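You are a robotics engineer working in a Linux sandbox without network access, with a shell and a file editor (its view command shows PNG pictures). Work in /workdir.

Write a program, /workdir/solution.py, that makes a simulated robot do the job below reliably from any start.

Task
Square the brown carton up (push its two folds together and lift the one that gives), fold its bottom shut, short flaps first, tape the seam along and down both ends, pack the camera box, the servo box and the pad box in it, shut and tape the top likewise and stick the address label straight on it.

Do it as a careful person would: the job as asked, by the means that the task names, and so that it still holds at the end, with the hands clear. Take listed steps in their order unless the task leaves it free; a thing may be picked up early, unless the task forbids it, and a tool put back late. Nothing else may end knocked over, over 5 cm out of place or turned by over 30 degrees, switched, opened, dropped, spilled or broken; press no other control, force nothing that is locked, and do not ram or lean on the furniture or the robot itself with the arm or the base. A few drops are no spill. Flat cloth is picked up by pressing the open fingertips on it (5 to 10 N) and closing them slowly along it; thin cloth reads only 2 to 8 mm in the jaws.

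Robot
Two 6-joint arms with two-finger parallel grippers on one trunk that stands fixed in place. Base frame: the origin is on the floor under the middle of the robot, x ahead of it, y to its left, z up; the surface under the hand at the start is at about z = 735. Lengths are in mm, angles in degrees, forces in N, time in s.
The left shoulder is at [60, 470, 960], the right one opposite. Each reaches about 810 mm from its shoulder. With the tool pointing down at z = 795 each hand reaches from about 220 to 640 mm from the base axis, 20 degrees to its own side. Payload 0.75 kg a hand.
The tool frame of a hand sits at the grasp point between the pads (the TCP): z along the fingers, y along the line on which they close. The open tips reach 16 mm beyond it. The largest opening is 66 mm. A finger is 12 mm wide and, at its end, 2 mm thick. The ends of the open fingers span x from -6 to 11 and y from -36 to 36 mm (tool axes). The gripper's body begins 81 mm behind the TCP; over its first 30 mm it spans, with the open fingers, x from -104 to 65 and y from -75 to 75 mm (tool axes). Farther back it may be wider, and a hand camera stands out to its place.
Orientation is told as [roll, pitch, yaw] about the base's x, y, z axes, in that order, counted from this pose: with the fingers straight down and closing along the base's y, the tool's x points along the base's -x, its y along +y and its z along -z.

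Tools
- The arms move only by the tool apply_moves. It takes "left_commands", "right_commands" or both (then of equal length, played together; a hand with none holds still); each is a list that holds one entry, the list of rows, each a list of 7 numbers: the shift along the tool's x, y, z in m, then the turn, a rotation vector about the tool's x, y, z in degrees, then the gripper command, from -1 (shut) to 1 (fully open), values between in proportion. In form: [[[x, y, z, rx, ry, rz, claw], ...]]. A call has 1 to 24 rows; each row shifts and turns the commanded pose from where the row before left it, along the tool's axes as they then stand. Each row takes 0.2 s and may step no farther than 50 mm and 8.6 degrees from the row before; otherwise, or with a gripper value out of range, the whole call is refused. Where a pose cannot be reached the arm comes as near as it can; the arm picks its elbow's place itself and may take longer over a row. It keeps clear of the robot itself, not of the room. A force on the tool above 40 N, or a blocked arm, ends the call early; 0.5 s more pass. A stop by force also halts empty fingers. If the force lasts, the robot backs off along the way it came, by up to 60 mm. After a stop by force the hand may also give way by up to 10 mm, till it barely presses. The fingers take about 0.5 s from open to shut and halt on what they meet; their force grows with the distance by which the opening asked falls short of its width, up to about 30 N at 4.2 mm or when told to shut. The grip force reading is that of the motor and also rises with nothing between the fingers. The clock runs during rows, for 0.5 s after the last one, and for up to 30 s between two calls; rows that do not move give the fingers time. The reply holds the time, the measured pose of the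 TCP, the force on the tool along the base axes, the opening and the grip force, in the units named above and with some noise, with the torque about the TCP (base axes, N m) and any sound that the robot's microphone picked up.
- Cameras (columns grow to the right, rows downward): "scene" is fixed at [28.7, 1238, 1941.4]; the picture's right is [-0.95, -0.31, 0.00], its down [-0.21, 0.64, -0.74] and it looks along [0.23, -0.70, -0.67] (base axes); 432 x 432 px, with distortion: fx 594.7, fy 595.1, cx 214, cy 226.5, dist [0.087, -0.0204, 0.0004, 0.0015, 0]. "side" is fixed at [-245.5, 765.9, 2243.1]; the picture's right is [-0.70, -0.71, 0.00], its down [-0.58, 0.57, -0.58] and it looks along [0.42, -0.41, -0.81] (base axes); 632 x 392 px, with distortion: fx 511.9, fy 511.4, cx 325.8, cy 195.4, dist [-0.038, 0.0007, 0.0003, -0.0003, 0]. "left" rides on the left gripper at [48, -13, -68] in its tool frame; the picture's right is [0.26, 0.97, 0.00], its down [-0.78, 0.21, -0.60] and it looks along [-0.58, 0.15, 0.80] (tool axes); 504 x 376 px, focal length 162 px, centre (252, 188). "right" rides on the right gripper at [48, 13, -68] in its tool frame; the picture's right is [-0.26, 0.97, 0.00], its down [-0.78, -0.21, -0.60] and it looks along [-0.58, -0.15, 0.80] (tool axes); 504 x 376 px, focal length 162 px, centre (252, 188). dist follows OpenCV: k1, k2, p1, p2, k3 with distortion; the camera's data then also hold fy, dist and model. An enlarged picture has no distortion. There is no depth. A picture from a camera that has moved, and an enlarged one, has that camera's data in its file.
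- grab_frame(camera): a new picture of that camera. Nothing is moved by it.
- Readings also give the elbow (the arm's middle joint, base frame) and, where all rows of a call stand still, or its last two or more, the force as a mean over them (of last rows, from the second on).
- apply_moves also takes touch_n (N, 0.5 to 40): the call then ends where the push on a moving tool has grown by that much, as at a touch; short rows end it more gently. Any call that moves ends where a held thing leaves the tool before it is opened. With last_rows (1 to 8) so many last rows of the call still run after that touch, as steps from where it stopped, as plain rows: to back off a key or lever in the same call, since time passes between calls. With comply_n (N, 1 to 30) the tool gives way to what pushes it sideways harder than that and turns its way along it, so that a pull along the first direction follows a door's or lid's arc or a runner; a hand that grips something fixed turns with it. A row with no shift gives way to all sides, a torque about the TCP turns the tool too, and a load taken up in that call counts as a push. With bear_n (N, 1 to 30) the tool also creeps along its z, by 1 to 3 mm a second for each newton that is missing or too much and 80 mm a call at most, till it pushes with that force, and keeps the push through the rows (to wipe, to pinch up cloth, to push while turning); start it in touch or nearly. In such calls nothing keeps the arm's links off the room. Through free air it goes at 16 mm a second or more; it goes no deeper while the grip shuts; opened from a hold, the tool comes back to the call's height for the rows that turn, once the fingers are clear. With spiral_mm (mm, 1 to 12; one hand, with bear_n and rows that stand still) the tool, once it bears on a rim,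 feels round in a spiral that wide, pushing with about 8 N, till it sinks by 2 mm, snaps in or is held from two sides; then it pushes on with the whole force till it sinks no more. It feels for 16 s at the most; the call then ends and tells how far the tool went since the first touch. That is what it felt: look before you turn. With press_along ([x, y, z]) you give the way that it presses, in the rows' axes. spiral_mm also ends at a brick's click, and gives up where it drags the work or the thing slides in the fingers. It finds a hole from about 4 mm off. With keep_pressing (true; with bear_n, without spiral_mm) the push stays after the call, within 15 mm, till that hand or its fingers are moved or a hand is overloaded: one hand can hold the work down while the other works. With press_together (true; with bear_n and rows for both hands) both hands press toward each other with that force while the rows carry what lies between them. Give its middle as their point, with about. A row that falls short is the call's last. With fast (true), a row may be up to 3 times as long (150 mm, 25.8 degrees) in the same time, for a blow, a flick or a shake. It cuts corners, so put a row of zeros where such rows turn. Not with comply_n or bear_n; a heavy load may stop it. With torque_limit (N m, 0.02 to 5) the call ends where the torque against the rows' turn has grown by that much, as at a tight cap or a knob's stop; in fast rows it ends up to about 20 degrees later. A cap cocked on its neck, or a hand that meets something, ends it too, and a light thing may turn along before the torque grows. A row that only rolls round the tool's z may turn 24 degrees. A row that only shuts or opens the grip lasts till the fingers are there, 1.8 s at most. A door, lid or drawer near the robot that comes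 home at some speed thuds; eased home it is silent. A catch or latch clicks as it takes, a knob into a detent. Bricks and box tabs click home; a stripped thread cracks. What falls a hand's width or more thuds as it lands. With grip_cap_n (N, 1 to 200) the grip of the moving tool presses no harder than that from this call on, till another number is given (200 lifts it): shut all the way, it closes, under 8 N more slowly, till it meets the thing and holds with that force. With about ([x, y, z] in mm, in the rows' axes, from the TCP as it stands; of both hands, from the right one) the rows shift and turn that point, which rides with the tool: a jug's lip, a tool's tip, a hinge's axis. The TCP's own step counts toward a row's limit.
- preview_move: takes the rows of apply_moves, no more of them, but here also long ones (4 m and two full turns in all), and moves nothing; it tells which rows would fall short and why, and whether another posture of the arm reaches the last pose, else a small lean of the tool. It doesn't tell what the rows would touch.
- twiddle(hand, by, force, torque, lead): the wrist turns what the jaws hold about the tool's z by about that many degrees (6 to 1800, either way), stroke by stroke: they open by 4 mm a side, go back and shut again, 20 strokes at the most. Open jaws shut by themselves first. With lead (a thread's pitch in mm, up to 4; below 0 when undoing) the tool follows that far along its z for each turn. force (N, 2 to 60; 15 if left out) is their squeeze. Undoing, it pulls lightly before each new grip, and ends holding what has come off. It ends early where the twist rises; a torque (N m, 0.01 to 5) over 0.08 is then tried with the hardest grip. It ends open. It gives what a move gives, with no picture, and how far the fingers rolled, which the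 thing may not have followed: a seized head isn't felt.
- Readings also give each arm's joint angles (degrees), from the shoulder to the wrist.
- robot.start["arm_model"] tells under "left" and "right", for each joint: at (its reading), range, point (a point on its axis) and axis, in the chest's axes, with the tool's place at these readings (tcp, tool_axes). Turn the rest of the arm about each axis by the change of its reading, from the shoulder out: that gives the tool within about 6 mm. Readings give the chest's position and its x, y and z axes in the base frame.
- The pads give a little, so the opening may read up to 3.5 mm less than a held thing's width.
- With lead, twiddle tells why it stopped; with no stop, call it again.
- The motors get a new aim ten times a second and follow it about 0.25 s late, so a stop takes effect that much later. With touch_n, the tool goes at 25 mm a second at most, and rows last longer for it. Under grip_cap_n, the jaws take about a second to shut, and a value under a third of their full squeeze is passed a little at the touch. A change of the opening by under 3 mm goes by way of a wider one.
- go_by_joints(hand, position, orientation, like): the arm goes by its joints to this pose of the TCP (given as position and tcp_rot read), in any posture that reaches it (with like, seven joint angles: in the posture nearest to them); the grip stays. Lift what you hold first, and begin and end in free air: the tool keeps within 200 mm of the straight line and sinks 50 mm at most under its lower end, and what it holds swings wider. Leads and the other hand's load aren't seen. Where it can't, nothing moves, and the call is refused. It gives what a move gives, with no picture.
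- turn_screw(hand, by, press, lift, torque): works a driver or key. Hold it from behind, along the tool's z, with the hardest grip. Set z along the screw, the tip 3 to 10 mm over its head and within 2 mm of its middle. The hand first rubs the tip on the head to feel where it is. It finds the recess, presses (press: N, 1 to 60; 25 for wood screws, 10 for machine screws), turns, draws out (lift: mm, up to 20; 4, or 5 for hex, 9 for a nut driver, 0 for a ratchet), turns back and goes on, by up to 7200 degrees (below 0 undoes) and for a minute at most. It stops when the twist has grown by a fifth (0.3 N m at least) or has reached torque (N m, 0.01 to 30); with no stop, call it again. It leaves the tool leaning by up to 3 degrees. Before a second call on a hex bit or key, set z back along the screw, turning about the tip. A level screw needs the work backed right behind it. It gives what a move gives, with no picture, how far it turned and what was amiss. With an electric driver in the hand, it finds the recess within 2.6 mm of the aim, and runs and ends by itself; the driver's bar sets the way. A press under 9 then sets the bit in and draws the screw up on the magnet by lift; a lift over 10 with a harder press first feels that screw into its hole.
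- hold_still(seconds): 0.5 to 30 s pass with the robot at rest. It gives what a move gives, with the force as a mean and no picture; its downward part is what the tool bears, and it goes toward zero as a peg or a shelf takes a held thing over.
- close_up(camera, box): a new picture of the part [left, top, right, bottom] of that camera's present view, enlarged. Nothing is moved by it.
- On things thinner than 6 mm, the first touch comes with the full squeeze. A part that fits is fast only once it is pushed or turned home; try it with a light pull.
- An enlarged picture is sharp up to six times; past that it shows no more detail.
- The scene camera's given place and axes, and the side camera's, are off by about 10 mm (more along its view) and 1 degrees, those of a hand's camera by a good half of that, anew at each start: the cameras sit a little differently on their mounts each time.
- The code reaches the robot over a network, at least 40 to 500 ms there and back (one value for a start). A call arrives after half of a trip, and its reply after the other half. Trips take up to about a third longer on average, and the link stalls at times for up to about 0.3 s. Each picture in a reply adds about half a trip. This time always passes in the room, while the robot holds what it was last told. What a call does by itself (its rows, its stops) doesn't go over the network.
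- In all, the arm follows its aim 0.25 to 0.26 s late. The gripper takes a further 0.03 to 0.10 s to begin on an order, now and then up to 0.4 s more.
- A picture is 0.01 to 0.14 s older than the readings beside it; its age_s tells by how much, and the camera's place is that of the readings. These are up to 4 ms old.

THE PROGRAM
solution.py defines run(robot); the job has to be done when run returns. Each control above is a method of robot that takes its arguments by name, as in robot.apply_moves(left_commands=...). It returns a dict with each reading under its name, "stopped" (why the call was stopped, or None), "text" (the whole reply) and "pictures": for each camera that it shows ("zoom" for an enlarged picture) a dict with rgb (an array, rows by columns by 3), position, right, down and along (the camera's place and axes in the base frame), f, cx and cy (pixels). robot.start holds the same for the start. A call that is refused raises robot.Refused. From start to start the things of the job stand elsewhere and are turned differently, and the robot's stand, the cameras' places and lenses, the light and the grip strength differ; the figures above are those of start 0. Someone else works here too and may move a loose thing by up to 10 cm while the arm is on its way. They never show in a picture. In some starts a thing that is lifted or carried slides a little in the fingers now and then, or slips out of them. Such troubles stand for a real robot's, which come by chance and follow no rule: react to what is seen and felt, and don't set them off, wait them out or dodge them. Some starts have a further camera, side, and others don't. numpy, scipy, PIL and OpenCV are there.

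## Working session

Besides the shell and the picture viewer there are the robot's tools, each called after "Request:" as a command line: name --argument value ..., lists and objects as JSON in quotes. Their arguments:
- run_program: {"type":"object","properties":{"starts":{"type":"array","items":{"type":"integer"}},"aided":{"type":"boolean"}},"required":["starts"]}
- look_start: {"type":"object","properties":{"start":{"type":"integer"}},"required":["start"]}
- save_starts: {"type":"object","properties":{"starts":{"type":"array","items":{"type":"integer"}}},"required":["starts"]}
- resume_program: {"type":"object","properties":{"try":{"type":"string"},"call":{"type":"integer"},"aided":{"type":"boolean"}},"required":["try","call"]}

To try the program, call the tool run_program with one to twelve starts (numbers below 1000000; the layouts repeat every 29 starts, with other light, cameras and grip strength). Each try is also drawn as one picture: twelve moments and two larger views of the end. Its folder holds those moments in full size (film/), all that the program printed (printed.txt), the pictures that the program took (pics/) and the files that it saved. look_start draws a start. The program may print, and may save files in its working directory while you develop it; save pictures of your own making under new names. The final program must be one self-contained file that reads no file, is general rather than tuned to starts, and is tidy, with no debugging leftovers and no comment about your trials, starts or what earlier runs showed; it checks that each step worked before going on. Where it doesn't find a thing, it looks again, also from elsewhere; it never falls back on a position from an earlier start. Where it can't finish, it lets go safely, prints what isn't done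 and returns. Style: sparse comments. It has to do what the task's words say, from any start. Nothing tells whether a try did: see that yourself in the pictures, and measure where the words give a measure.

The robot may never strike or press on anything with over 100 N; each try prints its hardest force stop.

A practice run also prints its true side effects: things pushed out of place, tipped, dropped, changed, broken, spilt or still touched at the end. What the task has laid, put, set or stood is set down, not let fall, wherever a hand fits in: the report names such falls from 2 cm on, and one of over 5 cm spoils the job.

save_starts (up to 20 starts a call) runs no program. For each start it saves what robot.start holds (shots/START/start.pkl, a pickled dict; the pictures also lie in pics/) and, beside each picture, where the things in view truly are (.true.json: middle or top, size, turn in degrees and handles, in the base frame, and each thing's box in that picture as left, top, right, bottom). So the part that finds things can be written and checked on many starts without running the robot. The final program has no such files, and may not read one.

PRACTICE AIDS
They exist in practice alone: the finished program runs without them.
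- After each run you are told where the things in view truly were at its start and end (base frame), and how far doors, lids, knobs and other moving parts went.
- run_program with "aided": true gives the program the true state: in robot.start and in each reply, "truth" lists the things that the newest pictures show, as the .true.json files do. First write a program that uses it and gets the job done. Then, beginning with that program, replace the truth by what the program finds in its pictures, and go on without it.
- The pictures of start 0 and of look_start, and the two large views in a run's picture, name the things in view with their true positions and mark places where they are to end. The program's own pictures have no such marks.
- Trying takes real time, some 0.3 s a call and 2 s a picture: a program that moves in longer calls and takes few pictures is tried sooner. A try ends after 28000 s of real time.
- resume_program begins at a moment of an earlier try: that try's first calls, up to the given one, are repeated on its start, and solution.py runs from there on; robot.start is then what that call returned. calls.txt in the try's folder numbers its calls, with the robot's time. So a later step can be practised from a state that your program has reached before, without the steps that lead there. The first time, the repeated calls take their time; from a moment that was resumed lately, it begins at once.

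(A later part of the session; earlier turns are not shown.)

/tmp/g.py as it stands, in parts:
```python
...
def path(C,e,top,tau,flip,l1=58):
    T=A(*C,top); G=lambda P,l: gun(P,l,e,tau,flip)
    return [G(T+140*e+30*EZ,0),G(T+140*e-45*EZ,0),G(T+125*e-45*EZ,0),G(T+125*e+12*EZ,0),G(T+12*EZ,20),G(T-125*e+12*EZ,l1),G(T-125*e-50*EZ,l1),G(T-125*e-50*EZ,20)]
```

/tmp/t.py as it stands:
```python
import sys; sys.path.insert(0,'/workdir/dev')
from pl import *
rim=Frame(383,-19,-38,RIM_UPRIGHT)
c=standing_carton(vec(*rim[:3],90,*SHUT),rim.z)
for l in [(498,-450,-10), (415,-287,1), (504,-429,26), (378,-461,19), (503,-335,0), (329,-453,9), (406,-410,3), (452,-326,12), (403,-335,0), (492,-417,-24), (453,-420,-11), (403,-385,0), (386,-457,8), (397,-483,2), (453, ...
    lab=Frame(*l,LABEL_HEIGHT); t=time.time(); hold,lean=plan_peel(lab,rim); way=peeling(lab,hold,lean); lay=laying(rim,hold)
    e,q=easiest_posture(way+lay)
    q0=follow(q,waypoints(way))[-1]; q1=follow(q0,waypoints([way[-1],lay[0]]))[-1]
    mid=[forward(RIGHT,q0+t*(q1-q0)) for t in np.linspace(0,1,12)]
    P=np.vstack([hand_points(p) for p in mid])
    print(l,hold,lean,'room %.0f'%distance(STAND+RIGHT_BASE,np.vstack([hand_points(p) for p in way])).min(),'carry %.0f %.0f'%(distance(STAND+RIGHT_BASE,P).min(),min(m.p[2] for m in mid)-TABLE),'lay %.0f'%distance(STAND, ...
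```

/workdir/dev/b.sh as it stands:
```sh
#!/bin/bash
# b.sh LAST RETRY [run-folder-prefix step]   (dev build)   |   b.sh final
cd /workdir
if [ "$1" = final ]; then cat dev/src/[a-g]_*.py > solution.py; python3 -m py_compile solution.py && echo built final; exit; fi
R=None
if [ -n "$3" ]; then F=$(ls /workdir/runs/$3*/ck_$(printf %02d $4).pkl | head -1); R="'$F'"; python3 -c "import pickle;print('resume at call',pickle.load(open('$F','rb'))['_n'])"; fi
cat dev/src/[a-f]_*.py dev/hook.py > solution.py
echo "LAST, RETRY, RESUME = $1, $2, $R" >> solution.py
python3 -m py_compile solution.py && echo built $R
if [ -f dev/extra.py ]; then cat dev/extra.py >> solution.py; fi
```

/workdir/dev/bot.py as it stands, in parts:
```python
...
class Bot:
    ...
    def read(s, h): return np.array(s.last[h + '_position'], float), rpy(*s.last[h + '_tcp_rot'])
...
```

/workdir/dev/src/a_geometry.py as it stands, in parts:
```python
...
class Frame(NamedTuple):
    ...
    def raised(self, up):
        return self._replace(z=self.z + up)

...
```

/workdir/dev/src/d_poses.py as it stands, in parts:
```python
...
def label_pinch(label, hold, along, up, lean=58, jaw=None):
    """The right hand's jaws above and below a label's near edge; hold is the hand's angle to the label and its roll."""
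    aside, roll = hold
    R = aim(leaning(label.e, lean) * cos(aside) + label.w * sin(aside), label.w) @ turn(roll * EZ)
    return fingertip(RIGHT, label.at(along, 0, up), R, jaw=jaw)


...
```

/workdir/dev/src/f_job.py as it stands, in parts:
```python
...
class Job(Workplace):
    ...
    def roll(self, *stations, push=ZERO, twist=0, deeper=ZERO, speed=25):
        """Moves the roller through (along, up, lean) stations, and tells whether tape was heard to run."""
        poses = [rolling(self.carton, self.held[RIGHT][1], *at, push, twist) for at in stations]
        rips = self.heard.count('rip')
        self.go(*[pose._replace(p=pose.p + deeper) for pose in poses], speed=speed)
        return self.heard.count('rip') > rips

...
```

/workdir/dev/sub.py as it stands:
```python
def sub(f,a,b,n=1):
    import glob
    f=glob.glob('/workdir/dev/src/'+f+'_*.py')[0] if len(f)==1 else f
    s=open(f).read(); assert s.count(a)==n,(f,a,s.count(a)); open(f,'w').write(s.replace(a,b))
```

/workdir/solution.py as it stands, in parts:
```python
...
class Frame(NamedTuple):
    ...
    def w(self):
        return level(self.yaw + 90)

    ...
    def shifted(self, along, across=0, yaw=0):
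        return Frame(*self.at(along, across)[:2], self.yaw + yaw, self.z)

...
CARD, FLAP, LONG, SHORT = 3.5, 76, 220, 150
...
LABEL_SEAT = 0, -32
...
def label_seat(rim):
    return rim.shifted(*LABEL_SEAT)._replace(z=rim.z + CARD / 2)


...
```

```bash
cd /workdir && python3 - <<'EOF'
import sys,re; sys.path.insert(0,'dev')
from sub import sub
sub('d', "rim.shifted(*LABEL_SEAT)._replace(z=rim.z + CARD / 2)", "rim.shifted(*LABEL_SEAT).raised(CARD / 2)")
s=open('dev/src/f_job.py').read()
s=re.sub(r"(\w+)\._replace\(z=\1\.z \+ (\w+)\)", r"\1.raised(\2)", s)
s=re.sub(r"(\w+)\._replace\(z=\1\.z - ([\w.]+)\)", r"\1.raised(-\2)", s)
open('dev/src/f_job.py','w').write(s)
sub('d', '''"""The right hand's jaws above and below a label's near edge; hold is the hand's angle to the label and its roll."""''',
 '''"""The right hand's jaws above and below a label's near edge; hold is its angle to the label and its roll."""''')
EOF
grep -n "raised(" dev/src/f_job.py; awk 'length>120{print FILENAME": "FNR": "$0}' dev/src/*.py; dev/b.sh final; python3 -m pyflakes solution.py 2>&1 | head; python3 /tmp/t.py | head -3; cp -r dev/src dev/src_bak_1735; dev/b.sh 18 1
```

```text
375:        high, down = goal._replace(z=TABLE + 172), goal.raised(-51)
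378:            return clamping(frame.raised(up), roll, -3, 10)
381:        self.come_to_carton(*zip(clamping(middle.raised(50), 36, 50), clamping(middle, 36, 25), *carry))
390:        self.go(clamping(down.raised(80), -30, 100))
464:        middle = rim.raised(-56.5)
468:            return flipping(frame.raised(up), roll, tilt, -1, 10)
470:        above = flipping(middle.raised(60), 0, 30, 45)
479:        self.go(flipping(down.raised(2), 180, -32, 3), flipping(down.raised(9), 180, -32, 25), speed=40)
480:        self.go(flipping(down.raised(110), 180, -15, 60))
771:        top, views = rim.raised(CARD), self.look(rim.at(), 170)
built final
python3.13: No module named pyflakes
(498, -450, -10) (40, 0) 58 room 42 carry 66 211 lay 6 ease 21 [-22.  10. 149. -67. -56. 134.] [  98.   23.  -42.  181.  -12. -107.] 0.2s
(415, -287, 1) (55, 0) 58 room 3 carry 28 209 lay -4 ease 21 [  0.  13. 157. -63. -67. 127.] [ 75.  19. -38. 153.   8. -83.] 0.2s
(504, -429, 26) (40, 180) 58 room 118 carry 111 212 lay 8 ease 20 [ -30.   24.  119. -113.  -77.  -31.] [ 104.    5.  -16.  215.   17. -115.] 0.2s
built None
```

Request:
run_program --starts '[45,31,36,47,42,40]' --aided true

```text
start 45: the program ran to its end; ended at 1256 s after 720 calls; force stops 0; side effects: none; picture: runs/106_start45/film.png
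truly, at the start (base frame, mm): brown carton middle [468.0, 24.0, 737.0], turned -91.0 degrees; camera box middle [433.0, 341.0, 752.0], turned -151.0 degrees; brown carton inside top [424.0, 24.0, 813.0], turned -91.0 degrees; servo box middle [288.0, 236.0, 755.0], turned -103.0 degrees; pad box middle [475.0, 235.0, 751.0], turned 114.0 degrees; address label middle [397.0, -483.0, 810.0], turned -88.0 degrees; ball of twine middle [435.0, 470.0, 770.0], turned -90.0 degrees; brown carton back bottom flap middle [378.0, -125.0, 746.0], turned to 0.0 degrees (shut 90.0, open 0.0); brown carton right bottom flap middle [382.0, -160.0, 739.0], turned to -0.0 degrees (shut 90.0, open 0.0); brown carton front bottom flap middle [380.0, 25.0, 737.0], turned to 0.0 degrees (shut 90.0, open 0.0); brown carton back wall middle [467.0, -126.0, 746.0], turned to 178.0 degrees (shut 90.0, open 0.0); brown carton left bottom flap middle [384.0, 60.0, 743.0], turned to 0.0 degrees (shut 90.0, open 0.0); brown carton right wall middle [467.0, -161.0, 739.0], turned to 2.0 degrees (shut 90.0, open 0.0); brown carton left wall middle [469.0, 59.0, 743.0], turned to 2.0 degrees (shut 90.0, open 0.0); brown carton back top flap middle [556.0, -127.0, 746.0], turned to 0.0 degrees (shut 90.0, open 0.0); brown carton right top flap middle [552.0, -162.0, 739.0], turned to -0.0 degrees (shut 90.0, open 0.0)
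truly, at the end (base frame, mm): brown carton middle [331.0, -90.0, 787.0], turned 144.0 degrees; brown carton inside top [376.0, -29.0, 743.0], turned 144.0 degrees; servo box middle [330.0, -41.0, 761.0], turned -126.0 degrees; pad box middle [377.0, 22.0, 757.0], turned 54.0 degrees; address label middle [358.0, -52.0, 840.0], turned -126.0 degrees; ball of twine middle [435.0, 470.0, 770.0], turned -90.0 degrees; brown carton front top flap middle [353.0, -60.0, 838.0], turned to 90.3 degrees (shut 90.0, open 0.0); label feeder middle [430.0, -481.0, 772.0], turned -88.0 degrees; brown carton left top flap middle [435.0, -72.0, 834.0], turned to 90.0 degrees (shut 90.0, open 0.0); red tape gun middle [510.0, -329.0, 764.0], turned 0.0 degrees; brown carton left wall middle [466.0, -94.0, 787.0], turned to 89.3 degrees (shut 90.0, open 0.0); brown carton right top flap middle [317.0, 16.0, 834.0], turned to 90.0 degrees (shut 90.0, open 0.0); brown carton right wall middle [286.0, 38.0, 787.0], turned to 89.3 degrees (shut 90.0, open 0.0); brown carton back top flap middle [398.0, 4.0, 838.0], turned to 90.2 degrees (shut 90.0, open 0.0); brown carton back wall middle [421.0, 34.0, 787.0], turned to 90.7 degrees (shut 90.0, open 0.0); brown carton front bottom flap middle [353.0, -60.0, 737.0], turned to 90.0 degrees (shut 90.0, open 0.0)
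truly, parts that move: brown carton back bottom flap turns from 90 (shut) to 0 (open) degrees: 0 at the start, -1.3 to 90.3 on the way, 90 at the end; brown carton right bottom flap turns from 90 (shut) to 0 (open) degrees: -0 at the start, -0 to 143.3 on the way, 89.7 at the end; brown carton front bottom flap turns from 90 (shut) to 0 (open) degrees: 0 at the start, 0 to 90.3 on the way, 90 at the end; brown carton back wall turns from 90 (shut) to 0 (open) degrees: 178 at the start, 45 to 178 on the way, 90.7 at the end; brown carton left bottom flap turns from 90 (shut) to 0 (open) degrees: 0 at the start, 0 to 142.7 on the way, 89.7 at the end; brown carton right wall turns from 90 (shut) to 0 (open) degrees: 2 at the start, 2 to 135 on the way, 89.3 at the end; brown carton left wall turns from 90 (shut) to 0 (open) degrees: 2 at the start, 2 to 135 on the way, 89.3 at the end; brown carton back top flap turns from 90 (shut) to 0 (open) degrees: 0 at the start, -85.4 to 90.3 on the way, 90.2 at the end

start 31: the program ran to its end; ended at 348 s after 362 calls; force stops 0; side effects: none; picture: runs/106_start31/film.png
truly, at the start (base frame, mm): brown carton middle [371.0, 203.0, 737.0], turned -53.0 degrees; camera box middle [435.0, 428.0, 752.0], turned -157.0 degrees; brown carton inside top [335.0, 177.0, 813.0], turned -53.0 degrees; servo box middle [564.0, 275.0, 755.0], turned -160.0 degrees; pad box middle [576.0, 361.0, 751.0], turned -3.0 degrees; address label middle [504.0, -429.0, 810.0], turned -64.0 degrees; brown carton back bottom flap middle [389.0, 30.0, 746.0], turned to 0.0 degrees (shut 90.0, open 0.0); brown carton back wall middle [460.0, 83.0, 746.0], turned to 178.0 degrees (shut 90.0, open 0.0); brown carton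 front bottom flap middle [300.0, 150.0, 737.0], turned to 0.0 degrees (shut 90.0, open 0.0); brown carton left top flap middle [418.0, 282.0, 743.0], turned to 0.0 degrees (shut 90.0, open 0.0); red tape gun middle [476.0, -205.0, 764.0], turned 7.0 degrees; brown carton front top flap middle [442.0, 256.0, 737.0], turned to 0.0 degrees (shut 90.0, open 0.0); brown carton left bottom flap middle [282.0, 181.0, 743.0], turned to 0.0 degrees (shut 90.0, open 0.0); brown carton left wall middle [350.0, 231.0, 743.0], turned to 2.0 degrees (shut 90.0, open 0.0); brown carton back top flap middle [532.0, 136.0, 746.0], turned to 0.0 degrees (shut 90.0, open 0.0); ball of twine middle [435.0, 570.0, 770.0], turned -90.0 degrees
truly, at the end (base frame, mm): brown carton middle [371.0, 203.0, 737.0], turned -53.0 degrees; camera box middle [435.0, 428.0, 752.0], turned -157.0 degrees; brown carton inside top [335.0, 177.0, 813.0], turned -53.0 degrees; servo box middle [564.0, 275.0, 755.0], turned -160.0 degrees; pad box middle [576.0, 361.0, 751.0], turned -3.0 degrees; address label middle [504.0, -429.0, 810.0], turned -64.0 degrees; brown carton left wall middle [350.0, 231.0, 743.0], turned to 2.0 degrees (shut 90.0, open 0.0); brown carton left top flap middle [418.0, 282.0, 743.0], turned to 0.0 degrees (shut 90.0, open 0.0); brown carton left bottom flap middle [282.0, 181.0, 743.0], turned to 0.0 degrees (shut 90.0, open 0.0); brown carton front top flap middle [442.0, 256.0, 737.0], turned to 0.0 degrees (shut 90.0, open 0.0); brown carton front bottom flap middle [300.0, 150.0, 737.0], turned to 0.0 degrees (shut 90.0, open 0.0); red tape gun middle [476.0, -205.0, 764.0], turned 7.0 degrees; label feeder middle [534.0, -414.0, 772.0], turned -64.0 degrees; ball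 of twine middle [435.0, 570.0, 770.0], turned -90.0 degrees; brown carton back wall middle [460.0, 83.0, 746.0], turned to 178.0 degrees (shut 90.0, open 0.0); brown carton back top flap middle [532.0, 136.0, 746.0], turned to 0.0 degrees (shut 90.0, open 0.0)
truly, parts that move: brown carton back bottom flap turns from 90 (shut) to 0 (open) degrees: 0 at the start, 0 to 0 on the way, 0 at the end; brown carton back wall turns from 90 (shut) to 0 (open) degrees: 178 at the start, 178 to 178 on the way, 178 at the end; brown carton front bottom flap turns from 90 (shut) to 0 (open) degrees: 0 at the start, 0 to 0 on the way, 0 at the end; brown carton left top flap turns from 90 (shut) to 0 (open) degrees: 0 at the start, 0 to 0 on the way, 0 at the end; brown carton front top flap turns from 90 (shut) to 0 (open) degrees: 0 at the start, 0 to 0 on the way, 0 at the end; brown carton left bottom flap turns from 90 (shut) to 0 (open) degrees: 0 at the start, 0 to 0 on the way, 0 at the end; brown carton left wall turns from 90 (shut) to 0 (open) degrees: 2 at the start, 2 to 2 on the way, 2 at the end; brown carton back top flap turns from 90 (shut) to 0 (open) degrees: 0 at the start, 0 to 0 on the way, 0 at the end

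start 36: the program ran to its end; ended at 1091 s after 721 calls; force stops 0; side effects: none; picture: runs/106_start36/film.png
truly, at the start (base frame, mm): brown carton middle [338.0, 129.0, 737.0], turned -73.0 degrees; camera box middle [538.0, 330.0, 752.0], turned -72.0 degrees; brown carton inside top [295.0, 116.0, 813.0], turned -73.0 degrees; servo box middle [336.0, 359.0, 755.0], turned 40.0 degrees; pad box middle [445.0, 320.0, 751.0], turned -60.0 degrees; address label middle [406.0, -410.0, 810.0], turned -87.0 degrees; brown carton left top flap middle [409.0, 187.0, 743.0], turned to 0.0 degrees (shut 90.0, open 0.0); brown carton back bottom flap middle [296.0, -40.0, 746.0], turned to 0.0 degrees (shut 90.0, open 0.0); brown carton left wall middle [328.0, 162.0, 743.0], turned to 2.0 degrees (shut 90.0, open 0.0); brown carton right bottom flap middle [310.0, -73.0, 739.0], turned to -0.0 degrees (shut 90.0, open 0.0); brown carton back wall middle [381.0, -15.0, 746.0], turned to 178.0 degrees (shut 90.0, open 0.0); brown carton front top flap middle [423.0, 154.0, 737.0], turned to 0.0 degrees (shut 90.0, open 0.0); brown carton right wall middle [391.0, -49.0, 739.0], turned to 2.0 degrees (shut 90.0, open 0.0); brown carton left bottom flap middle [247.0, 138.0, 743.0], turned to 0.0 degrees (shut 90.0, open 0.0); brown carton front bottom flap middle [253.0, 103.0, 737.0], turned to 0.0 degrees (shut 90.0, open 0.0); brown carton back top flap middle [466.0, 11.0, 746.0], turned to 0.0 degrees (shut 90.0, open 0.0)
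truly, at the end (base frame, mm): brown carton middle [342.0, -75.0, 787.0], turned 144.0 degrees; camera box middle [417.0, -24.0, 759.0], turned -125.0 degrees; brown carton inside top [387.0, -13.0, 743.0], turned 144.0 degrees; servo box middle [342.0, -24.0, 761.0], turned 54.0 degrees; pad box middle [387.0, 39.0, 757.0], turned -125.0 degrees; address label middle [367.0, -34.0, 840.0], turned -126.0 degrees; label feeder middle [439.0, -408.0, 772.0], turned -88.0 degrees; brown carton front top flap middle [364.0, -44.0, 838.0], turned to 90.3 degrees (shut 90.0, open 0.0); brown carton right top flap middle [327.0, 32.0, 834.0], turned to 90.0 degrees (shut 90.0, open 0.0); brown carton left top flap middle [445.0, -56.0, 834.0], turned to 90.0 degrees (shut 90.0, open 0.0); red tape gun middle [509.0, -236.0, 764.0], turned 8.0 degrees; brown carton right wall middle [295.0, 54.0, 787.0], turned to 88.8 degrees (shut 90.0, open 0.0); brown carton back top flap middle [407.0, 20.0, 838.0], turned to 90.2 degrees (shut 90.0, open 0.0); brown carton left wall middle [477.0, -77.0, 787.0], turned to 88.8 degrees (shut 90.0, open 0.0); brown carton back wall middle [430.0, 51.0, 787.0], turned to 91.2 degrees (shut 90.0, open 0.0); ball of twine middle [435.0, 570.0, 770.0], turned -90.0 degrees
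truly, parts that move: brown carton left top flap turns from 90 (shut) to 0 (open) degrees: 0 at the start, 0 to 144.1 on the way, 90 at the end; brown carton back bottom flap turns from 90 (shut) to 0 (open) degrees: 0 at the start, -1.5 to 90.3 on the way, 90 at the end; brown carton left wall turns from 90 (shut) to 0 (open) degrees: 2 at the start, 2 to 135 on the way, 88.8 at the end; brown carton right bottom flap turns from 90 (shut) to 0 (open) degrees: -0 at the start, -0 to 143.3 on the way, 89.7 at the end; brown carton back wall turns from 90 (shut) to 0 (open) degrees: 178 at the start, 45 to 178 on the way, 91.2 at the end; brown carton front top flap turns from 90 (shut) to 0 (open) degrees: 0 at the start, -84.9 to 90.3 on the way, 90.3 at the end; brown carton right wall turns from 90 (shut) to 0 (open) degrees: 2 at the start, 2 to 135 on the way, 88.8 at the end; brown carton left bottom flap turns from 90 (shut) to 0 (open) degrees: 0 at the start, 0 to 143.4 on the way, 89.7 at the end

start 47: the program ran to its end; ended at 1083 s after 780 calls; force stops 0; side effects: none; picture: runs/106_start47/film.png
truly, at the start (base frame, mm): brown carton middle [366.0, 144.0, 737.0], turned -91.0 degrees; camera box middle [472.0, 407.0, 752.0], turned 83.0 degrees; brown carton inside top [321.0, 145.0, 813.0], turned -91.0 degrees; servo box middle [302.0, 359.0, 755.0], turned 93.0 degrees; pad box middle [557.0, 158.0, 751.0], turned -107.0 degrees; address label middle [407.0, -371.0, 810.0], turned -110.0 degrees; brown carton back bottom flap middle [274.0, -4.0, 746.0], turned to 0.0 degrees (shut 90.0, open 0.0); brown carton right bottom flap middle [277.0, -39.0, 739.0], turned to -0.0 degrees (shut 90.0, open 0.0); brown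 carton back wall middle [363.0, -6.0, 746.0], turned to 178.0 degrees (shut 90.0, open 0.0); brown carton right wall middle [362.0, -41.0, 739.0], turned to 2.0 degrees (shut 90.0, open 0.0); brown carton back top flap middle [452.0, -7.0, 746.0], turned to 0.0 degrees (shut 90.0, open 0.0); brown carton right top flap middle [447.0, -42.0, 739.0], turned to -0.0 degrees (shut 90.0, open 0.0); brown carton left bottom flap middle [281.0, 181.0, 743.0], turned to 0.0 degrees (shut 90.0, open 0.0); brown carton left wall middle [366.0, 179.0, 743.0], turned to 2.0 degrees (shut 90.0, open 0.0); brown carton front bottom flap middle [277.0, 146.0, 737.0], turned to 0.0 degrees (shut 90.0, open 0.0); brown carton left top flap middle [451.0, 178.0, 743.0], turned to 0.0 degrees (shut 90.0, open 0.0)
truly, at the end (base frame, mm): brown carton middle [345.0, -79.0, 787.0], turned 145.0 degrees; camera box middle [420.0, -23.0, 758.0], turned 55.0 degrees; brown carton inside top [389.0, -17.0, 743.0], turned 145.0 degrees; servo box middle [343.0, -29.0, 761.0], turned 54.0 degrees; pad box middle [388.0, 35.0, 757.0], turned 56.0 degrees; address label middle [361.0, -359.0, 777.0], turned -110.0 degrees; label feeder middle [438.0, -382.0, 772.0], turned -110.0 degrees; brown carton front top flap middle [367.0, -48.0, 838.0], turned to 90.3 degrees (shut 90.0, open 0.0); brown carton left top flap middle [448.0, -58.0, 834.0], turned to 90.0 degrees (shut 90.0, open 0.0); brown carton right top flap middle [328.0, 27.0, 834.0], turned to 90.0 degrees (shut 90.0, open 0.0); red tape gun middle [519.0, -197.0, 764.0], turned 5.0 degrees; brown carton back top flap middle [409.0, 17.0, 838.0], turned to 90.3 degrees (shut 90.0, open 0.0); brown carton right wall middle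 [297.0, 49.0, 787.0], turned to 88.7 degrees (shut 90.0, open 0.0); brown carton left wall middle [480.0, -80.0, 787.0], turned to 88.7 degrees (shut 90.0, open 0.0); brown carton back wall middle [431.0, 48.0, 787.0], turned to 91.3 degrees (shut 90.0, open 0.0); brown carton front bottom flap middle [367.0, -48.0, 737.0], turned to 90.0 degrees (shut 90.0, open 0.0)
truly, parts that move: brown carton back bottom flap turns from 90 (shut) to 0 (open) degrees: 0 at the start, -1.8 to 90.3 on the way, 90 at the end; brown carton right bottom flap turns from 90 (shut) to 0 (open) degrees: -0 at the start, -0 to 143.1 on the way, 89.7 at the end; brown carton back wall turns from 90 (shut) to 0 (open) degrees: 178 at the start, 45 to 178 on the way, 91.3 at the end; brown carton right wall turns from 90 (shut) to 0 (open) degrees: 2 at the start, 2 to 135 on the way, 88.7 at the end; brown carton back top flap turns from 90 (shut) to 0 (open) degrees: 0 at the start, -84.8 to 90.3 on the way, 90.3 at the end; brown carton right top flap turns from 90 (shut) to 0 (open) degrees: -0 at the start, -0.1 to 142.6 on the way, 90 at the end; brown carton left bottom flap turns from 90 (shut) to 0 (open) degrees: 0 at the start, 0 to 143.1 on the way, 89.7 at the end; brown carton left wall turns from 90 (shut) to 0 (open) degrees: 2 at the start, 2 to 135 on the way, 88.7 at the end

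start 42: the program ran to its end; ended at 1075 s after 719 calls; force stops 0; side effects: none; picture: runs/106_start42/film.png
truly, at the start (base frame, mm): brown carton middle [485.0, 75.0, 737.0], turned -90.0 degrees; camera box middle [547.0, 278.0, 752.0], turned 95.0 degrees; brown carton inside top [440.0, 75.0, 813.0], turned -90.0 degrees; servo box middle [350.0, 390.0, 755.0], turned 113.0 degrees; pad box middle [653.0, 244.0, 751.0], turned -167.0 degrees; address label middle [453.0, -435.0, 810.0], turned -90.0 degrees; brown carton back bottom flap middle [396.0, -75.0, 746.0], turned to 0.0 degrees (shut 90.0, open 0.0); brown carton right bottom flap middle [400.0, -110.0, 739.0], turned to -0.0 degrees (shut 90.0, open 0.0); brown carton back wall middle [485.0, -75.0, 746.0], turned to 178.0 degrees (shut 90.0, open 0.0); brown carton front bottom flap middle [396.0, 75.0, 737.0], turned to 0.0 degrees (shut 90.0, open 0.0); brown carton right wall middle [485.0, -110.0, 739.0], turned to 2.0 degrees (shut 90.0, open 0.0); brown carton left bottom flap middle [400.0, 110.0, 743.0], turned to 0.0 degrees (shut 90.0, open 0.0); brown carton left wall middle [485.0, 110.0, 743.0], turned to 2.0 degrees (shut 90.0, open 0.0); ball of twine middle [485.0, 520.0, 770.0], turned -90.0 degrees; brown carton left top flap middle [570.0, 110.0, 743.0], turned to 0.0 degrees (shut 90.0, open 0.0); brown carton back top flap middle [574.0, -75.0, 746.0], turned to 0.0 degrees (shut 90.0, open 0.0)
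truly, at the end (base frame, mm): brown carton middle [344.0, -87.0, 787.0], turned 145.0 degrees; camera box middle [417.0, -33.0, 759.0], turned 55.0 degrees; brown carton inside top [387.0, -24.0, 743.0], turned 145.0 degrees; servo box middle [341.0, -37.0, 761.0], turned 56.0 degrees; pad box middle [386.0, 28.0, 757.0], turned -123.0 degrees; address label middle [370.0, -44.0, 840.0], turned -124.0 degrees; label feeder middle [486.0, -435.0, 772.0], turned -90.0 degrees; brown carton front top flap middle [365.0, -56.0, 838.0], turned to 90.3 degrees (shut 90.0, open 0.0); red tape gun middle [502.0, -284.0, 764.0], turned 2.0 degrees; brown carton left top flap middle [446.0, -65.0, 834.0], turned to 90.0 degrees (shut 90.0, open 0.0); brown carton right top flap middle [326.0, 19.0, 834.0], turned to 90.0 degrees (shut 90.0, open 0.0); ball of twine middle [485.0, 520.0, 770.0], turned -90.0 degrees; brown carton right wall middle [294.0, 41.0, 787.0], turned to 88.9 degrees (shut 90.0, open 0.0); brown carton left wall middle [478.0, -86.0, 787.0], turned to 88.9 degrees (shut 90.0, open 0.0); brown carton back top flap middle [407.0, 10.0, 838.0], turned to 90.2 degrees (shut 90.0, open 0.0); brown carton back wall middle [429.0, 41.0, 787.0], turned to 91.1 degrees (shut 90.0, open 0.0)
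truly, parts that move: brown carton back bottom flap turns from 90 (shut) to 0 (open) degrees: 0 at the start, -1.8 to 90.3 on the way, 90 at the end; brown carton right bottom flap turns from 90 (shut) to 0 (open) degrees: -0 at the start, -0 to 143 on the way, 89.7 at the end; brown carton back wall turns from 90 (shut) to 0 (open) degrees: 178 at the start, 45.5 to 178 on the way, 91.1 at the end; brown carton front bottom flap turns from 90 (shut) to 0 (open) degrees: 0 at the start, 0 to 90.3 on the way, 90 at the end; brown carton right wall turns from 90 (shut) to 0 (open) degrees: 2 at the start, 2 to 134.5 on the way, 88.9 at the end; brown carton left bottom flap turns from 90 (shut) to 0 (open) degrees: 0 at the start, 0 to 142.8 on the way, 89.7 at the end; brown carton left wall turns from 90 (shut) to 0 (open) degrees: 2 at the start, 2 to 134.5 on the way, 88.9 at the end; brown carton left top flap turns from 90 (shut) to 0 (open) degrees: 0 at the start, 0 to 144.3 on the way, 90 at the end

start 40: the program ran to its end; ended at 1013 s after 727 calls; force stops 0; side effects: none; picture: runs/106_start40/film.png
truly, at the start (base frame, mm): brown carton middle [435.0, 125.0, 737.0], turned -90.0 degrees; camera box middle [476.0, 319.0, 752.0], turned 70.0 degrees; brown carton inside top [390.0, 125.0, 813.0], turned -90.0 degrees; servo box middle [337.0, 421.0, 755.0], turned -161.0 degrees; pad box middle [614.0, 319.0, 751.0], turned -126.0 degrees; address label middle [492.0, -417.0, 810.0], turned -114.0 degrees; brown carton back bottom flap middle [346.0, -25.0, 746.0], turned to 0.0 degrees (shut 90.0, open 0.0); brown carton back wall middle [435.0, -25.0, 746.0], turned to 178.0 degrees (shut 90.0, open 0.0); brown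 carton front bottom flap middle [346.0, 125.0, 737.0], turned to 0.0 degrees (shut 90.0, open 0.0); brown carton back top flap middle [524.0, -25.0, 746.0], turned to 0.0 degrees (shut 90.0, open 0.0); brown carton left bottom flap middle [350.0, 160.0, 743.0], turned to 0.0 degrees (shut 90.0, open 0.0); red tape gun middle [425.0, -206.0, 764.0], turned 8.0 degrees; brown carton left wall middle [435.0, 160.0, 743.0], turned to 2.0 degrees (shut 90.0, open 0.0); ball of twine middle [435.0, 570.0, 770.0], turned -90.0 degrees; brown carton front top flap middle [524.0, 125.0, 737.0], turned to 0.0 degrees (shut 90.0, open 0.0); brown carton left top flap middle [520.0, 160.0, 743.0], turned to 0.0 degrees (shut 90.0, open 0.0)
truly, at the end (base frame, mm): brown carton middle [345.0, -78.0, 787.0], turned 145.0 degrees; camera box middle [419.0, -20.0, 758.0], turned 56.0 degrees; servo box middle [343.0, -26.0, 761.0], turned -125.0 degrees; pad box middle [390.0, 36.0, 757.0], turned -124.0 degrees; address label middle [372.0, -41.0, 840.0], turned -125.0 degrees; red tape gun middle [421.0, -222.0, 764.0], turned 7.0 degrees; brown carton front top flap middle [367.0, -46.0, 838.0], turned to 90.3 degrees (shut 90.0, open 0.0); label feeder middle [522.0, -430.0, 772.0], turned -114.0 degrees; brown carton right top flap middle [328.0, 29.0, 834.0], turned to 90.0 degrees (shut 90.0, open 0.0); brown carton left top flap middle [448.0, -57.0, 834.0], turned to 90.0 degrees (shut 90.0, open 0.0); brown carton back top flap middle [409.0, 18.0, 838.0], turned to 90.2 degrees (shut 90.0, open 0.0); brown carton right wall middle [297.0, 50.0, 787.0], turned to 89.0 degrees (shut 90.0, open 0.0); brown carton back wall middle [431.0, 50.0, 787.0], turned to 91.0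 degrees (shut 90.0, open 0.0); ball of twine middle [435.0, 570.0, 770.0], turned -90.0 degrees; brown carton left wall middle [480.0, -78.0, 787.0], turned to 89.0 degrees (shut 90.0, open 0.0); brown carton front bottom flap middle [367.0, -46.0, 737.0], turned to 90.0 degrees (shut 90.0, open 0.0)
truly, parts that move: brown carton back bottom flap turns from 90 (shut) to 0 (open) degrees: 0 at the start, -2.2 to 90.3 on the way, 90 at the end; brown carton back wall turns from 90 (shut) to 0 (open) degrees: 178 at the start, 45 to 178 on the way, 91 at the end; brown carton front bottom flap turns from 90 (shut) to 0 (open) degrees: 0 at the start, 0 to 90.3 on the way, 90 at the end; brown carton back top flap turns from 90 (shut) to 0 (open) degrees: 0 at the start, -84.4 to 90.3 on the way, 90.2 at the end; brown carton left bottom flap turns from 90 (shut) to 0 (open) degrees: 0 at the start, 0 to 142.7 on the way, 89.7 at the end; brown carton left wall turns from 90 (shut) to 0 (open) degrees: 2 at the start, 2 to 135 on the way, 89 at the end; brown carton front top flap turns from 90 (shut) to 0 (open) degrees: 0 at the start, -85.8 to 90.3 on the way, 90.3 at the end; brown carton left top flap turns from 90 (shut) to 0 (open) degrees: 0 at the start, 0 to 144.3 on the way, 90 at the end
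```

```bash
cd /workdir && W=220 dev/L 106 | grep -E "^##|TROUBLE|STOP|REACH|FAILED|CRASH|END|label_on|is_taped"; W=260 dev/L 106_start31 0 0 a | grep -v "^  \." | head -50; ls runs/106_start31
```

```text
## 106_start31/log.txt
   TROUBLE the tape gun does not stay put ['nudge_gun:1505', 'grip_gun:1757', 'come_near:1337']
   TROUBLE the tape gun does not stay put ['nudge_gun:1505', 'grip_gun:1757', 'come_near:1337']
   TROUBLE the tape gun does not stay put ['nudge_gun:1505', 'grip_gun:1757', 'come_near:1337']
===== FAILED make room for the carton
## 106_start36/log.txt
   is_taped True [[3, -101, 0, 107], [74, 101, 0, 111], [89, 102, 0, 107], [118, 0, 0, 0], [0, 65, 0, 45]]
  . 549 808s a  r [ 470 -262  938] e[  3.3   3.1 -11. ] r2.6 F[1 0 2] o0.0  STOP stopped in row 7 (right hand): the held thing left the tool; the commanded pose is now the measured one 
   TROUBLE stopped in row 7 (right hand): the held thing left the tool; the commanded pose is now the measured one ['tape:1893', 'take_gun:1799', 'go:750']
   is_taped True [[6, -99, 0, 94], [69, 100, 0, 109], [92, 100, 0, 111], [109, 0, 109, 0], [0, 54, 0, 24]]
   label_on None TRUE [406.0, -410.0, 810.0] -87.0 tilt 0
   label_on [ -1.2 -31.1   0. ] TRUE [368.0, -34.0, 841.0] -126.0 tilt 0
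   label_on [ -1.6 -30.5   0. ] TRUE [367.0, -34.0, 840.0] -126.0 tilt 0
===== END call 721, 1089s
## 106_start40/log.txt
   is_taped True [[40, -87, 0, 0], [85, 83, 0, 0], [95, 90, 0, 110], [120, 0, 111, -99], [0, 46, 0, 0]]
   is_taped True [[46, -82, 43, 104], [84, 89, 0, -82], [100, 84, 0, 0], [112, 0, 115, 109], [0, 35, 0, 0]]
   label_on None TRUE [492.0, -417.0, 810.0] -114.0 tilt 0
   label_on [  3.7 -34.7  -0.4] TRUE [373.0, -40.0, 841.0] -125.0 tilt 0
   label_on [  2.5 -33.2  -0.5] TRUE [372.0, -41.0, 840.0] -125.0 tilt 0
===== END call 727, 1012s
## 106_start42/log.txt
   is_taped True [[90, -112, 0, 99], [87, 97, 0, 103], [84, 97, 0, 102], [122, 0, 111, 0], [0, 67, 0, 0]]
   is_taped True [[94, 0, 93, 98], [99, 97, 0, 102], [94, 98, 0, 104], [120, 0, 123, 0], [0, 65, 0, 0]]
   label_on None TRUE [453.0, -435.0, 810.0] -90.0 tilt 0
   label_on [  0.5 -30.8   0.6] TRUE [370.0, -42.0, 841.0] -124.0 tilt 0
   label_on [ -0.1 -29.8   0.6] TRUE [370.0, -44.0, 840.0] -124.0 tilt 0
===== END call 718, 1073s
## 106_start45/log.txt
  . 171 256s a  r [455 -36 887] e[3.3 0.5 0.2] r0.6 F[-4 -3  5] o47.8  STOP stopped in row 4 (right hand): the held thing left the tool; the commanded pose is now the measured one 
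   TROUBLE stopped in row 4 (right hand): the held thing left the tool; the commanded pose is now the measured one ['square:1620', 'bend_past_square:1602', 'go:750']
   is_taped True [[54, 93, 52, 0], [72, 94, 81, 100], [84, 97, 99, 100], [118, 0, 0, 0], [0, 45, 0, 0]]
   is_taped True [[0, -100, 41, 104], [59, 95, 76, 0], [87, 95, 96, 103], [115, 0, 0, 0], [0, 49, 0, 0]]
   label_on None TRUE [397.0, -483.0, 810.0] -88.0 tilt 0
   label_on [  1.1 -31.3   0.2] TRUE [358.0, -50.0, 841.0] -126.0 tilt 0
   label_on [  1.3 -32.2   0.2] TRUE [358.0, -52.0, 840.0] -126.0 tilt 0
===== END call 720, 1252s
## 106_start47/log.txt
   is_taped True [[52, 93, 104, 109], [96, 95, 105, 106], [102, 97, 105, 105], [117, 0, 119, 0], [0, 46, 0, 0]]
   is_taped True [[57, -120, 107, 111], [96, 94, 108, 109], [101, 95, 103, 104], [113, 0, 117, 0], [0, 44, 0, -2]]
   label_on None TRUE [407.0, -371.0, 810.0] -110.0 tilt 0
   TROUBLE the label has stayed on its feeder ['stick_label:2036', 'take_label:2008']
   label_on None TRUE [407.0, -368.0, 810.0] -104.0 tilt 0
   label_on None TRUE [361.0, -359.0, 777.0] -110.0 tilt 58
   TROUBLE the label does not lie straight on the top ['stick_label:2048']
   label_on None TRUE [361.0, -359.0, 777.0] -110.0 tilt 58
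   TROUBLE the label does not stay put ['stick_label:2036', 'take_label:1996', 'come_near:1337']
===== FAILED stick the label on
## 106_start31/log.txt
===== 0 survey the bench, call 0, 0s, cpu 0
     fit [374.1 204.7 -53.3] [ 67  78  92  89 100 100  84  84  78  77  96  89  73  76  73  88  98  99  96  88  85  81  80  81  77  75  85  70  62  78  90  89] [-10.9   0.4  15.7   0.4   0.1   0.1   1.2   0.2  -0.2  -4.1  -0.7  -2.   -8.6  -6.8   8.1  -0.5   0.
   calibrated (374 205 -53.3) TRUE [371.0, 203.0, 737.0] -53.0 tilt 0 lW=2
     fit [ 720.4 -516.3 -173.2] [ 0 13 17 51]
   find tape gun (720 -516 -173.2) TRUE [476.0, -205.0, 764.0] 7.0 tilt 0
     fit [ 501.3 -428.7   25.6] [  0  97  89 100]
   find label (501 -429 25.6) TRUE [504.0, -429.0, 810.0] -64.0 tilt 0
     fit [438.7 431.2  23.3] [93  0 67 90]
   find camera box (439 431 23.3) TRUE [435.0, 428.0, 752.0] -157.0 tilt 0
     fit [566.8 277.9  20.3] [59  0 75 82]
   find servo box (567 278 20.3) TRUE [564.0, 275.0, 755.0] -160.0 tilt 0
     fit [579.1 363.1  -2.1] [94  0 96 75]
   find pad box (579 363 -2.1) TRUE [576.0, 361.0, 751.0] -3.0 tilt 0
   plan (380 -17 -35.7) (469 -661 -173.2) edge 235.0
calls.txt
ck_01.pkl
film
film.png
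log.txt
pics
printed.txt
solution.py
v0082_cal.jpg
v0086_camera_box.jpg
v0086_label.jpg
v0086_pad_box.jpg
v0086_servo_box.jpg
v0086_tape_gun.jpg
v0109_tape_gun.jpg
v0131_tape_gun.jpg
v0153_tape_gun.jpg
v0176_tape_gun.jpg
v0203_tape_gun.jpg
v0224_tape_gun.jpg
v0247_tape_gun.jpg
v0268_tape_gun.jpg
v0295_tape_gun.jpg
v0316_tape_gun.jpg
v0337_tape_gun.jpg
v0358_tape_gun.jpg
```

```bash
cd /workdir && W=220 dev/L 106_start47 18 18 a | grep -v "^     fit" | head -90; ls runs/106_start47 | tail -22
```

```text
## 106_start47/log.txt
===== 18 stick the label on, call 564, 866s, cpu 27
   locate (384 -9 -34.5) [87.  90.  87.2 90. ] TRUE (388 -15 -35) z787 bT=90 fB=90 fT=90 lB=90 lT=90 lW=89 rT=90
   label_on None TRUE [407.0, -371.0, 810.0] -110.0 tilt 0
   find label (407 -368 -19.4) TRUE [407.0, -371.0, 810.0] -110.0 tilt 0
  . 576 873s a  r [ 476 -254  967] e[-1.9 -0.8  2.5] r0.4 F[ 6  1 -1] o24.5   
  . 577 874s g  r [ 465 -256 1060] e[0.3 0.1 0.2] r0.3 F[ 1  0 -1] o24.5   
  . 578 876s g  r [ 528 -505  934] e[ 0.3 -0.9 -0.2] r0.5 F[ 5  0 -2] o24.5   
  . 579 879s g  r [ 338 -358  935] e[ 0.3 -1.1  0.2] r0.5 F[ 3 -1 -4] o24.5   
  . 580 880s g  r [ 328 -355  887] e[ 0.3 -0.1  0.6] r0.4 F[ 1 -3  2] o24.5   
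   find label (407 -368 -19.4) TRUE [407.0, -371.0, 810.0] -110.0 tilt 0
  . 584 882s a  r [ 340 -360  817] e[0.1 1.7 0.3] r0.7 F[-2  0  6] o24.8   
  . 585 883s a  r [ 361 -367  817] e[-3.2  2.3  1. ] r1.3 F[-5  3  7] o24.8   
  . 586 889s a  r [ 361 -367  817] e[-1.1  1.2  4.2] r2.2 F[-12  -1  12] o13.3   
  . 587 892s a  r [ 333 -357  877] e[ 1.1 -0.8 -0.3] r0.7 F[ 3 -1 -4] o0.3   
  . 588 893s a  r [ 352 -364  947] e[ 0.2 -4.4 -1.4] r0.8 F[-1 -1 -3] o0.3   
  . 589 897s a  r [334 -31 973] e[-1.4 -0.9  0. ] r0.2 F[-1 -4  1] o0.3   
   TROUBLE the label has stayed on its feeder ['stick_label:2036', 'take_label:2008']
  . 593 900s a  l [ 329  339 1101] e[-0.1  1.4 -1.2] r0.2 F[ 1 -1 -2] o65.9   
  . 594 901s g  l [ 330  320 1040] e[ 0.2 -0.5  1.1] r0.3 F[1 1 2] o65.9   
  . 595 902s a  r [ 315  -46 1023] e[ 0.4 -1.2 -0.9] r0.2 F[ 2  3 -2] o0.3   
  . 596 904s g  r [ 394 -174  993] e[ 0.9 -0.4 -0.5] r0.5 F[ 0  1 -3] o0.3   
  . 597 906s g  r [ 330 -320 1040] e[ 0.8 -0.5  1.4] r0.1 F[ 2  1 -2] o0.3   
  . 598 908s a  r [ 330 -320 1040] e[ 1.  -1.2  2.3] r0.3 F[ 2  0 -2] o65.7   
   locate (385 -10 -34.3) [87.2 90.  87.2 89.2] TRUE (388 -15 -35) z787 bT=90 fB=90 fT=90 lB=90 lT=90 lW=89 rT=90
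   locate (384 -10 -34.4) [87.1 90.  87.1 89. ] TRUE (388 -15 -35) z787 bT=90 fB=90 fT=90 lT=90 lW=89 rT=90
   label_on None TRUE [407.0, -368.0, 810.0] -104.0 tilt 0
   find label (406 -365 -13.2) TRUE [407.0, -368.0, 810.0] -104.0 tilt 0
  . 614 915s a  r [ 330 -320 1040] e[ 0.9 -1.5  3.3] r0.3 F[ 2 -1  1] o24.1   
  . 615 917s g  r [ 418 -518  910] e[ 0.  -1.1  0.9] r0.4 F[1 1 2] o24.1   
  . 616 919s g  r [ 325 -358  890] e[ 1.1 -0.8  0.8] r0.4 F[1 0 2] o24.1   
   find label (406 -366 -13.1) TRUE [407.0, -368.0, 810.0] -104.0 tilt 0
  . 620 922s a  r [ 338 -362  820] e[ 0.8 -0.9  1.5] r0.5 F[-2  0  3] o24.1   
  . 621 923s a  r [ 360 -367  820] e[-1.2  0.3 -1.7] r0.4 F[-5  1  3] o24.2   
  . 622 924s a  r [ 360 -367  820] e[-0.4 -0.3 -2.2] r0.6 F[-3  0  2] o0.0   
  . 623 927s a  r [ 330 -361  880] e[-1.3  0.7  0.3] r0.5 F[ 2 -1 -4] o0.0   
  . 624 928s a  r [ 350 -365  950] e[ 0.9  1.5 -0.4] r0.1 F[ 0  0 -3] o0.0   
  . 625 933s a  r [334 -28 975] e[-0.5  1.6  1.9] r0.6 F[-2 -4  0] o0.0   
  . 629 935s a  r [334 -28 925] e[-1.9  2.3  2.8] r0.1 F[1 1 1] o0.0   
  . 630 938s a  r [321 -19 864] e[1.1 1.3 0.2] r0.1 F[-2 -2  1] o0.0   
  . 631 940s a  l [ 330  320 1040] e[-0.5 -1.3 -3.4] r0.5 F[0 0 0] o0.2   
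  . 632 942s g  l [452   0 917] e[-0.7 -0.5 -1. ] r0.2 F[-6  5  0] o0.2   
  . 633 944s a  l [399 -42 871] e[-0.8  0.6 -2.7] r0.5 F[ 0 -1  1] o0.2   
  . 634 946s a  l [399 -42 856] e[-1.3 -1.4  0. ] r0.3 F[-2  4 19] o0.2   
  . 635 948s a  r [293   0 870] e[-0.8  0.5 -0.1] r0.5 F[ 0  0 -3] o9.9   
  . 636 950s a  r [293   0 926] e[-2.2  2.  -0.9] r0.7 F[ 0  0 -3] o9.9   
  . 637 952s a  l [452   0 917] e[1.9 1.8 0.7] r0.4 F[-1 -1 -3] o0.2   
  . 638 954s g  l [ 330  320 1040] e[-0.   0.2  0.6] r0.2 F[4 0 0] o0.2   
  . 639 956s a  l [ 330  320 1040] e[-0.9  0.6  1. ] r0.5 F[ 2 -1  0] o65.8   
  . 640 958s g  r [ 411 -122  981] e[ 0.3  0.3 -0.2] r0.3 F[ 4  4 -2] o9.9   
  . 641 960s g  r [ 330 -320 1040] e[ 0.2 -0.4  0.5] r0.2 F[4 1 0] o9.9   
  . 642 962s a  r [ 330 -320 1040] e[-0.4 -0.9  0.4] r0.3 F[4 0 0] o66.0   
   locate (384 -10 -34.4) [87.  90.  87.1 89.5] TRUE (388 -15 -35) z787 bB=90 bT=90 fB=90 fT=90 lB=90 lT=90 lW=89 rT=90
   label_on None TRUE [361.0, -359.0, 777.0] -110.0 tilt 58
   TROUBLE the label does not lie straight on the top ['stick_label:2048']
  . 651 966s a  l [ 329  339 1101] e[0.  0.  0.8] r0.2 F[ 0  0 -3] o65.8   
  . 652 967s g  l [ 330  320 1040] e[ 0.2 -0.2  1.5] r0.4 F[1 0 2] o65.8   
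  . 653 969s a  r [ 329 -339 1101] e[-0.1  0.8  0.1] r0.4 F[ 1  1 -2] o66.0   
  . 654 970s g  r [ 330 -320 1040] e[ 0.3 -0.1  1.9] r0.4 F[0 0 2] o66.0   
   locate (384 -10 -34.4) [87.1 90.  87.2 89.2] TRUE (388 -15 -35) z787 bT=90 fB=90 fT=90 lT=90 lW=89 rB=90 rT=90
   locate (385 -10 -34.3) [87.2 90.  87.2 89.3] TRUE (388 -15 -35) z787 bT=90 fB=90 fT=90 lT=90 lW=89 rT=90
   label_on None TRUE [361.0, -359.0, 777.0] -110.0 tilt 58
  . 673 978s g  r [ 340 -340 1020] e[ 0.2 -0.1  0.2] r0.3 F[ 0  0 -3] o66.0   
  . 677 981s g  r [ 300 -500 1020] e[-0.5  0.7  0.4] r0.3 F[4 0 2] o66.0   
  . 681 984s g  r [ 440 -200 1020] e[-0.4 -1.   0.1] r0.4 F[-4 -4 -2] o66.0   
   find label (355 -350 70.9) TRUE [361.0, -359.0, 777.0] -110.0 tilt 58
  . 685 988s a  r [ 440 -200 1020] e[-0.1 -0.1  0.8] r0.3 F[-2 -2 -1] o24.7   
  . 686 990s g  r [ 648 -330  998] e[ 0.5 -0.6 -0.5] r0.0 F[1 0 2] o24.7   
  . 687 993s g  r [ 340 -433  886] e[ 0.7 -0.5  0.1] r0.2 F[ 2 -1  1] o24.7   
  . 694 997s g  r [ 573 -378 1017] e[ 0.3 -0.5 -0.6] r0.2 F[ 5  0 -1] o24.7   
  . 695 999s g  r [ 340 -340 1020] e[-0.1 -0.2  0.3] r0.3 F[3 2 0] o24.7   
  . 696 1001s a  r [ 340 -340 1020] e[-2.7  0.  -0.3] r0.7 F[ 1  1 -1] o65.6   
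  . 700 1004s g  r [ 300 -500 1020] e[0.1 0.  0.3] r0.4 F[4 0 2] o65.6   
  . 704 1007s g  r [ 440 -200 1020] e[-0.3 -1.4  0. ] r0.4 F[-4 -2 -2] o65.6   
   find label (355 -351 71.0) TRUE [361.0, -359.0, 777.0] -110.0 tilt 58
  . 708 1010s a  r [ 440 -200 1020] e[-0.1 -0.5  0.7] r0.3 F[-3 -2 -1] o24.3   
  . 709 1012s g  r [ 648 -331  998] e[ 0.6 -0.9 -0.3] r0.1 F[0 2 0] o24.3   
  . 710 1015s g  r [ 340 -434  886] e[ 0.1 -0.7  0.2] r0.3 F[0 1 1] o24.3   
  . 717 1020s g  r [ 573 -378 1017] e[ 0.2 -0.6 -0.7] r0.4 F[6 0 0] o24.3   
  . 718 1022s g  r [ 340 -340 1020] e[-0.1 -0.  -0.4] r0.4 F[3 1 1] o24.3   
  . 719 1024s a  r [ 340 -340 1020] e[-2.3  0.7 -0.4] r0.7 F[3 2 0] o66.2   
  . 723 1027s g  r [ 300 -500 1020] e[-0.5  0.3 -0.3] r0.4 F[4 0 1] o66.2   
  . 727 1030s g  r [ 440 -200 1020] e[-0.8 -0.8 -0.4] r0.4 F[-3 -3 -1] o66.2   
   find label (355 -351 70.9) TRUE [361.0, -359.0, 777.0] -110.0 tilt 58
  . 731 1033s a  r [ 440 -200 1020] e[-0.2 -0.2 -0.1] r0.3 F[-3 -2 -2] o24.2   
  . 732 1035s g  r [ 648 -331  998] e[ 0.4 -0.9 -0.2] r0.5 F[0 1 1] o24.2   
  . 733 1038s g  r [ 339 -434  886] e[ 0.6 -0.7  0.2] r0.4 F[ 1 -1  1] o24.2   
  . 740 1042s g  r [ 573 -378 1017] e[ 0.  -0.7 -1. ] r0.3 F[ 4  0 -1] o24.2   
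  . 741 1045s g  r [ 340 -340 1020] e[-0.2  0.1  0.6] r0.4 F[4 2 2] o24.2   
  . 742 1046s a  r [ 340 -340 1020] e[-2.1  0.2 -0.5] r0.5 F[4 2 2] o65.7   
v0551_inhand.jpg
v0564_carton.jpg
v0568_carton.jpg
v0572_label.jpg
v0575_label.jpg
v0583_label.jpg
v0592_trouble.jpg
v0602_carton.jpg
v0606_carton.jpg
v0610_label.jpg
v0613_label.jpg
v0619_label.jpg
v0646_carton.jpg
v0650_label.jpg
v0658_carton.jpg
v0662_carton.jpg
v0666_label.jpg
v0684_label.jpg
v0707_label.jpg
v0730_label.jpg
v0753_label.jpg
v0776_label.jpg
```

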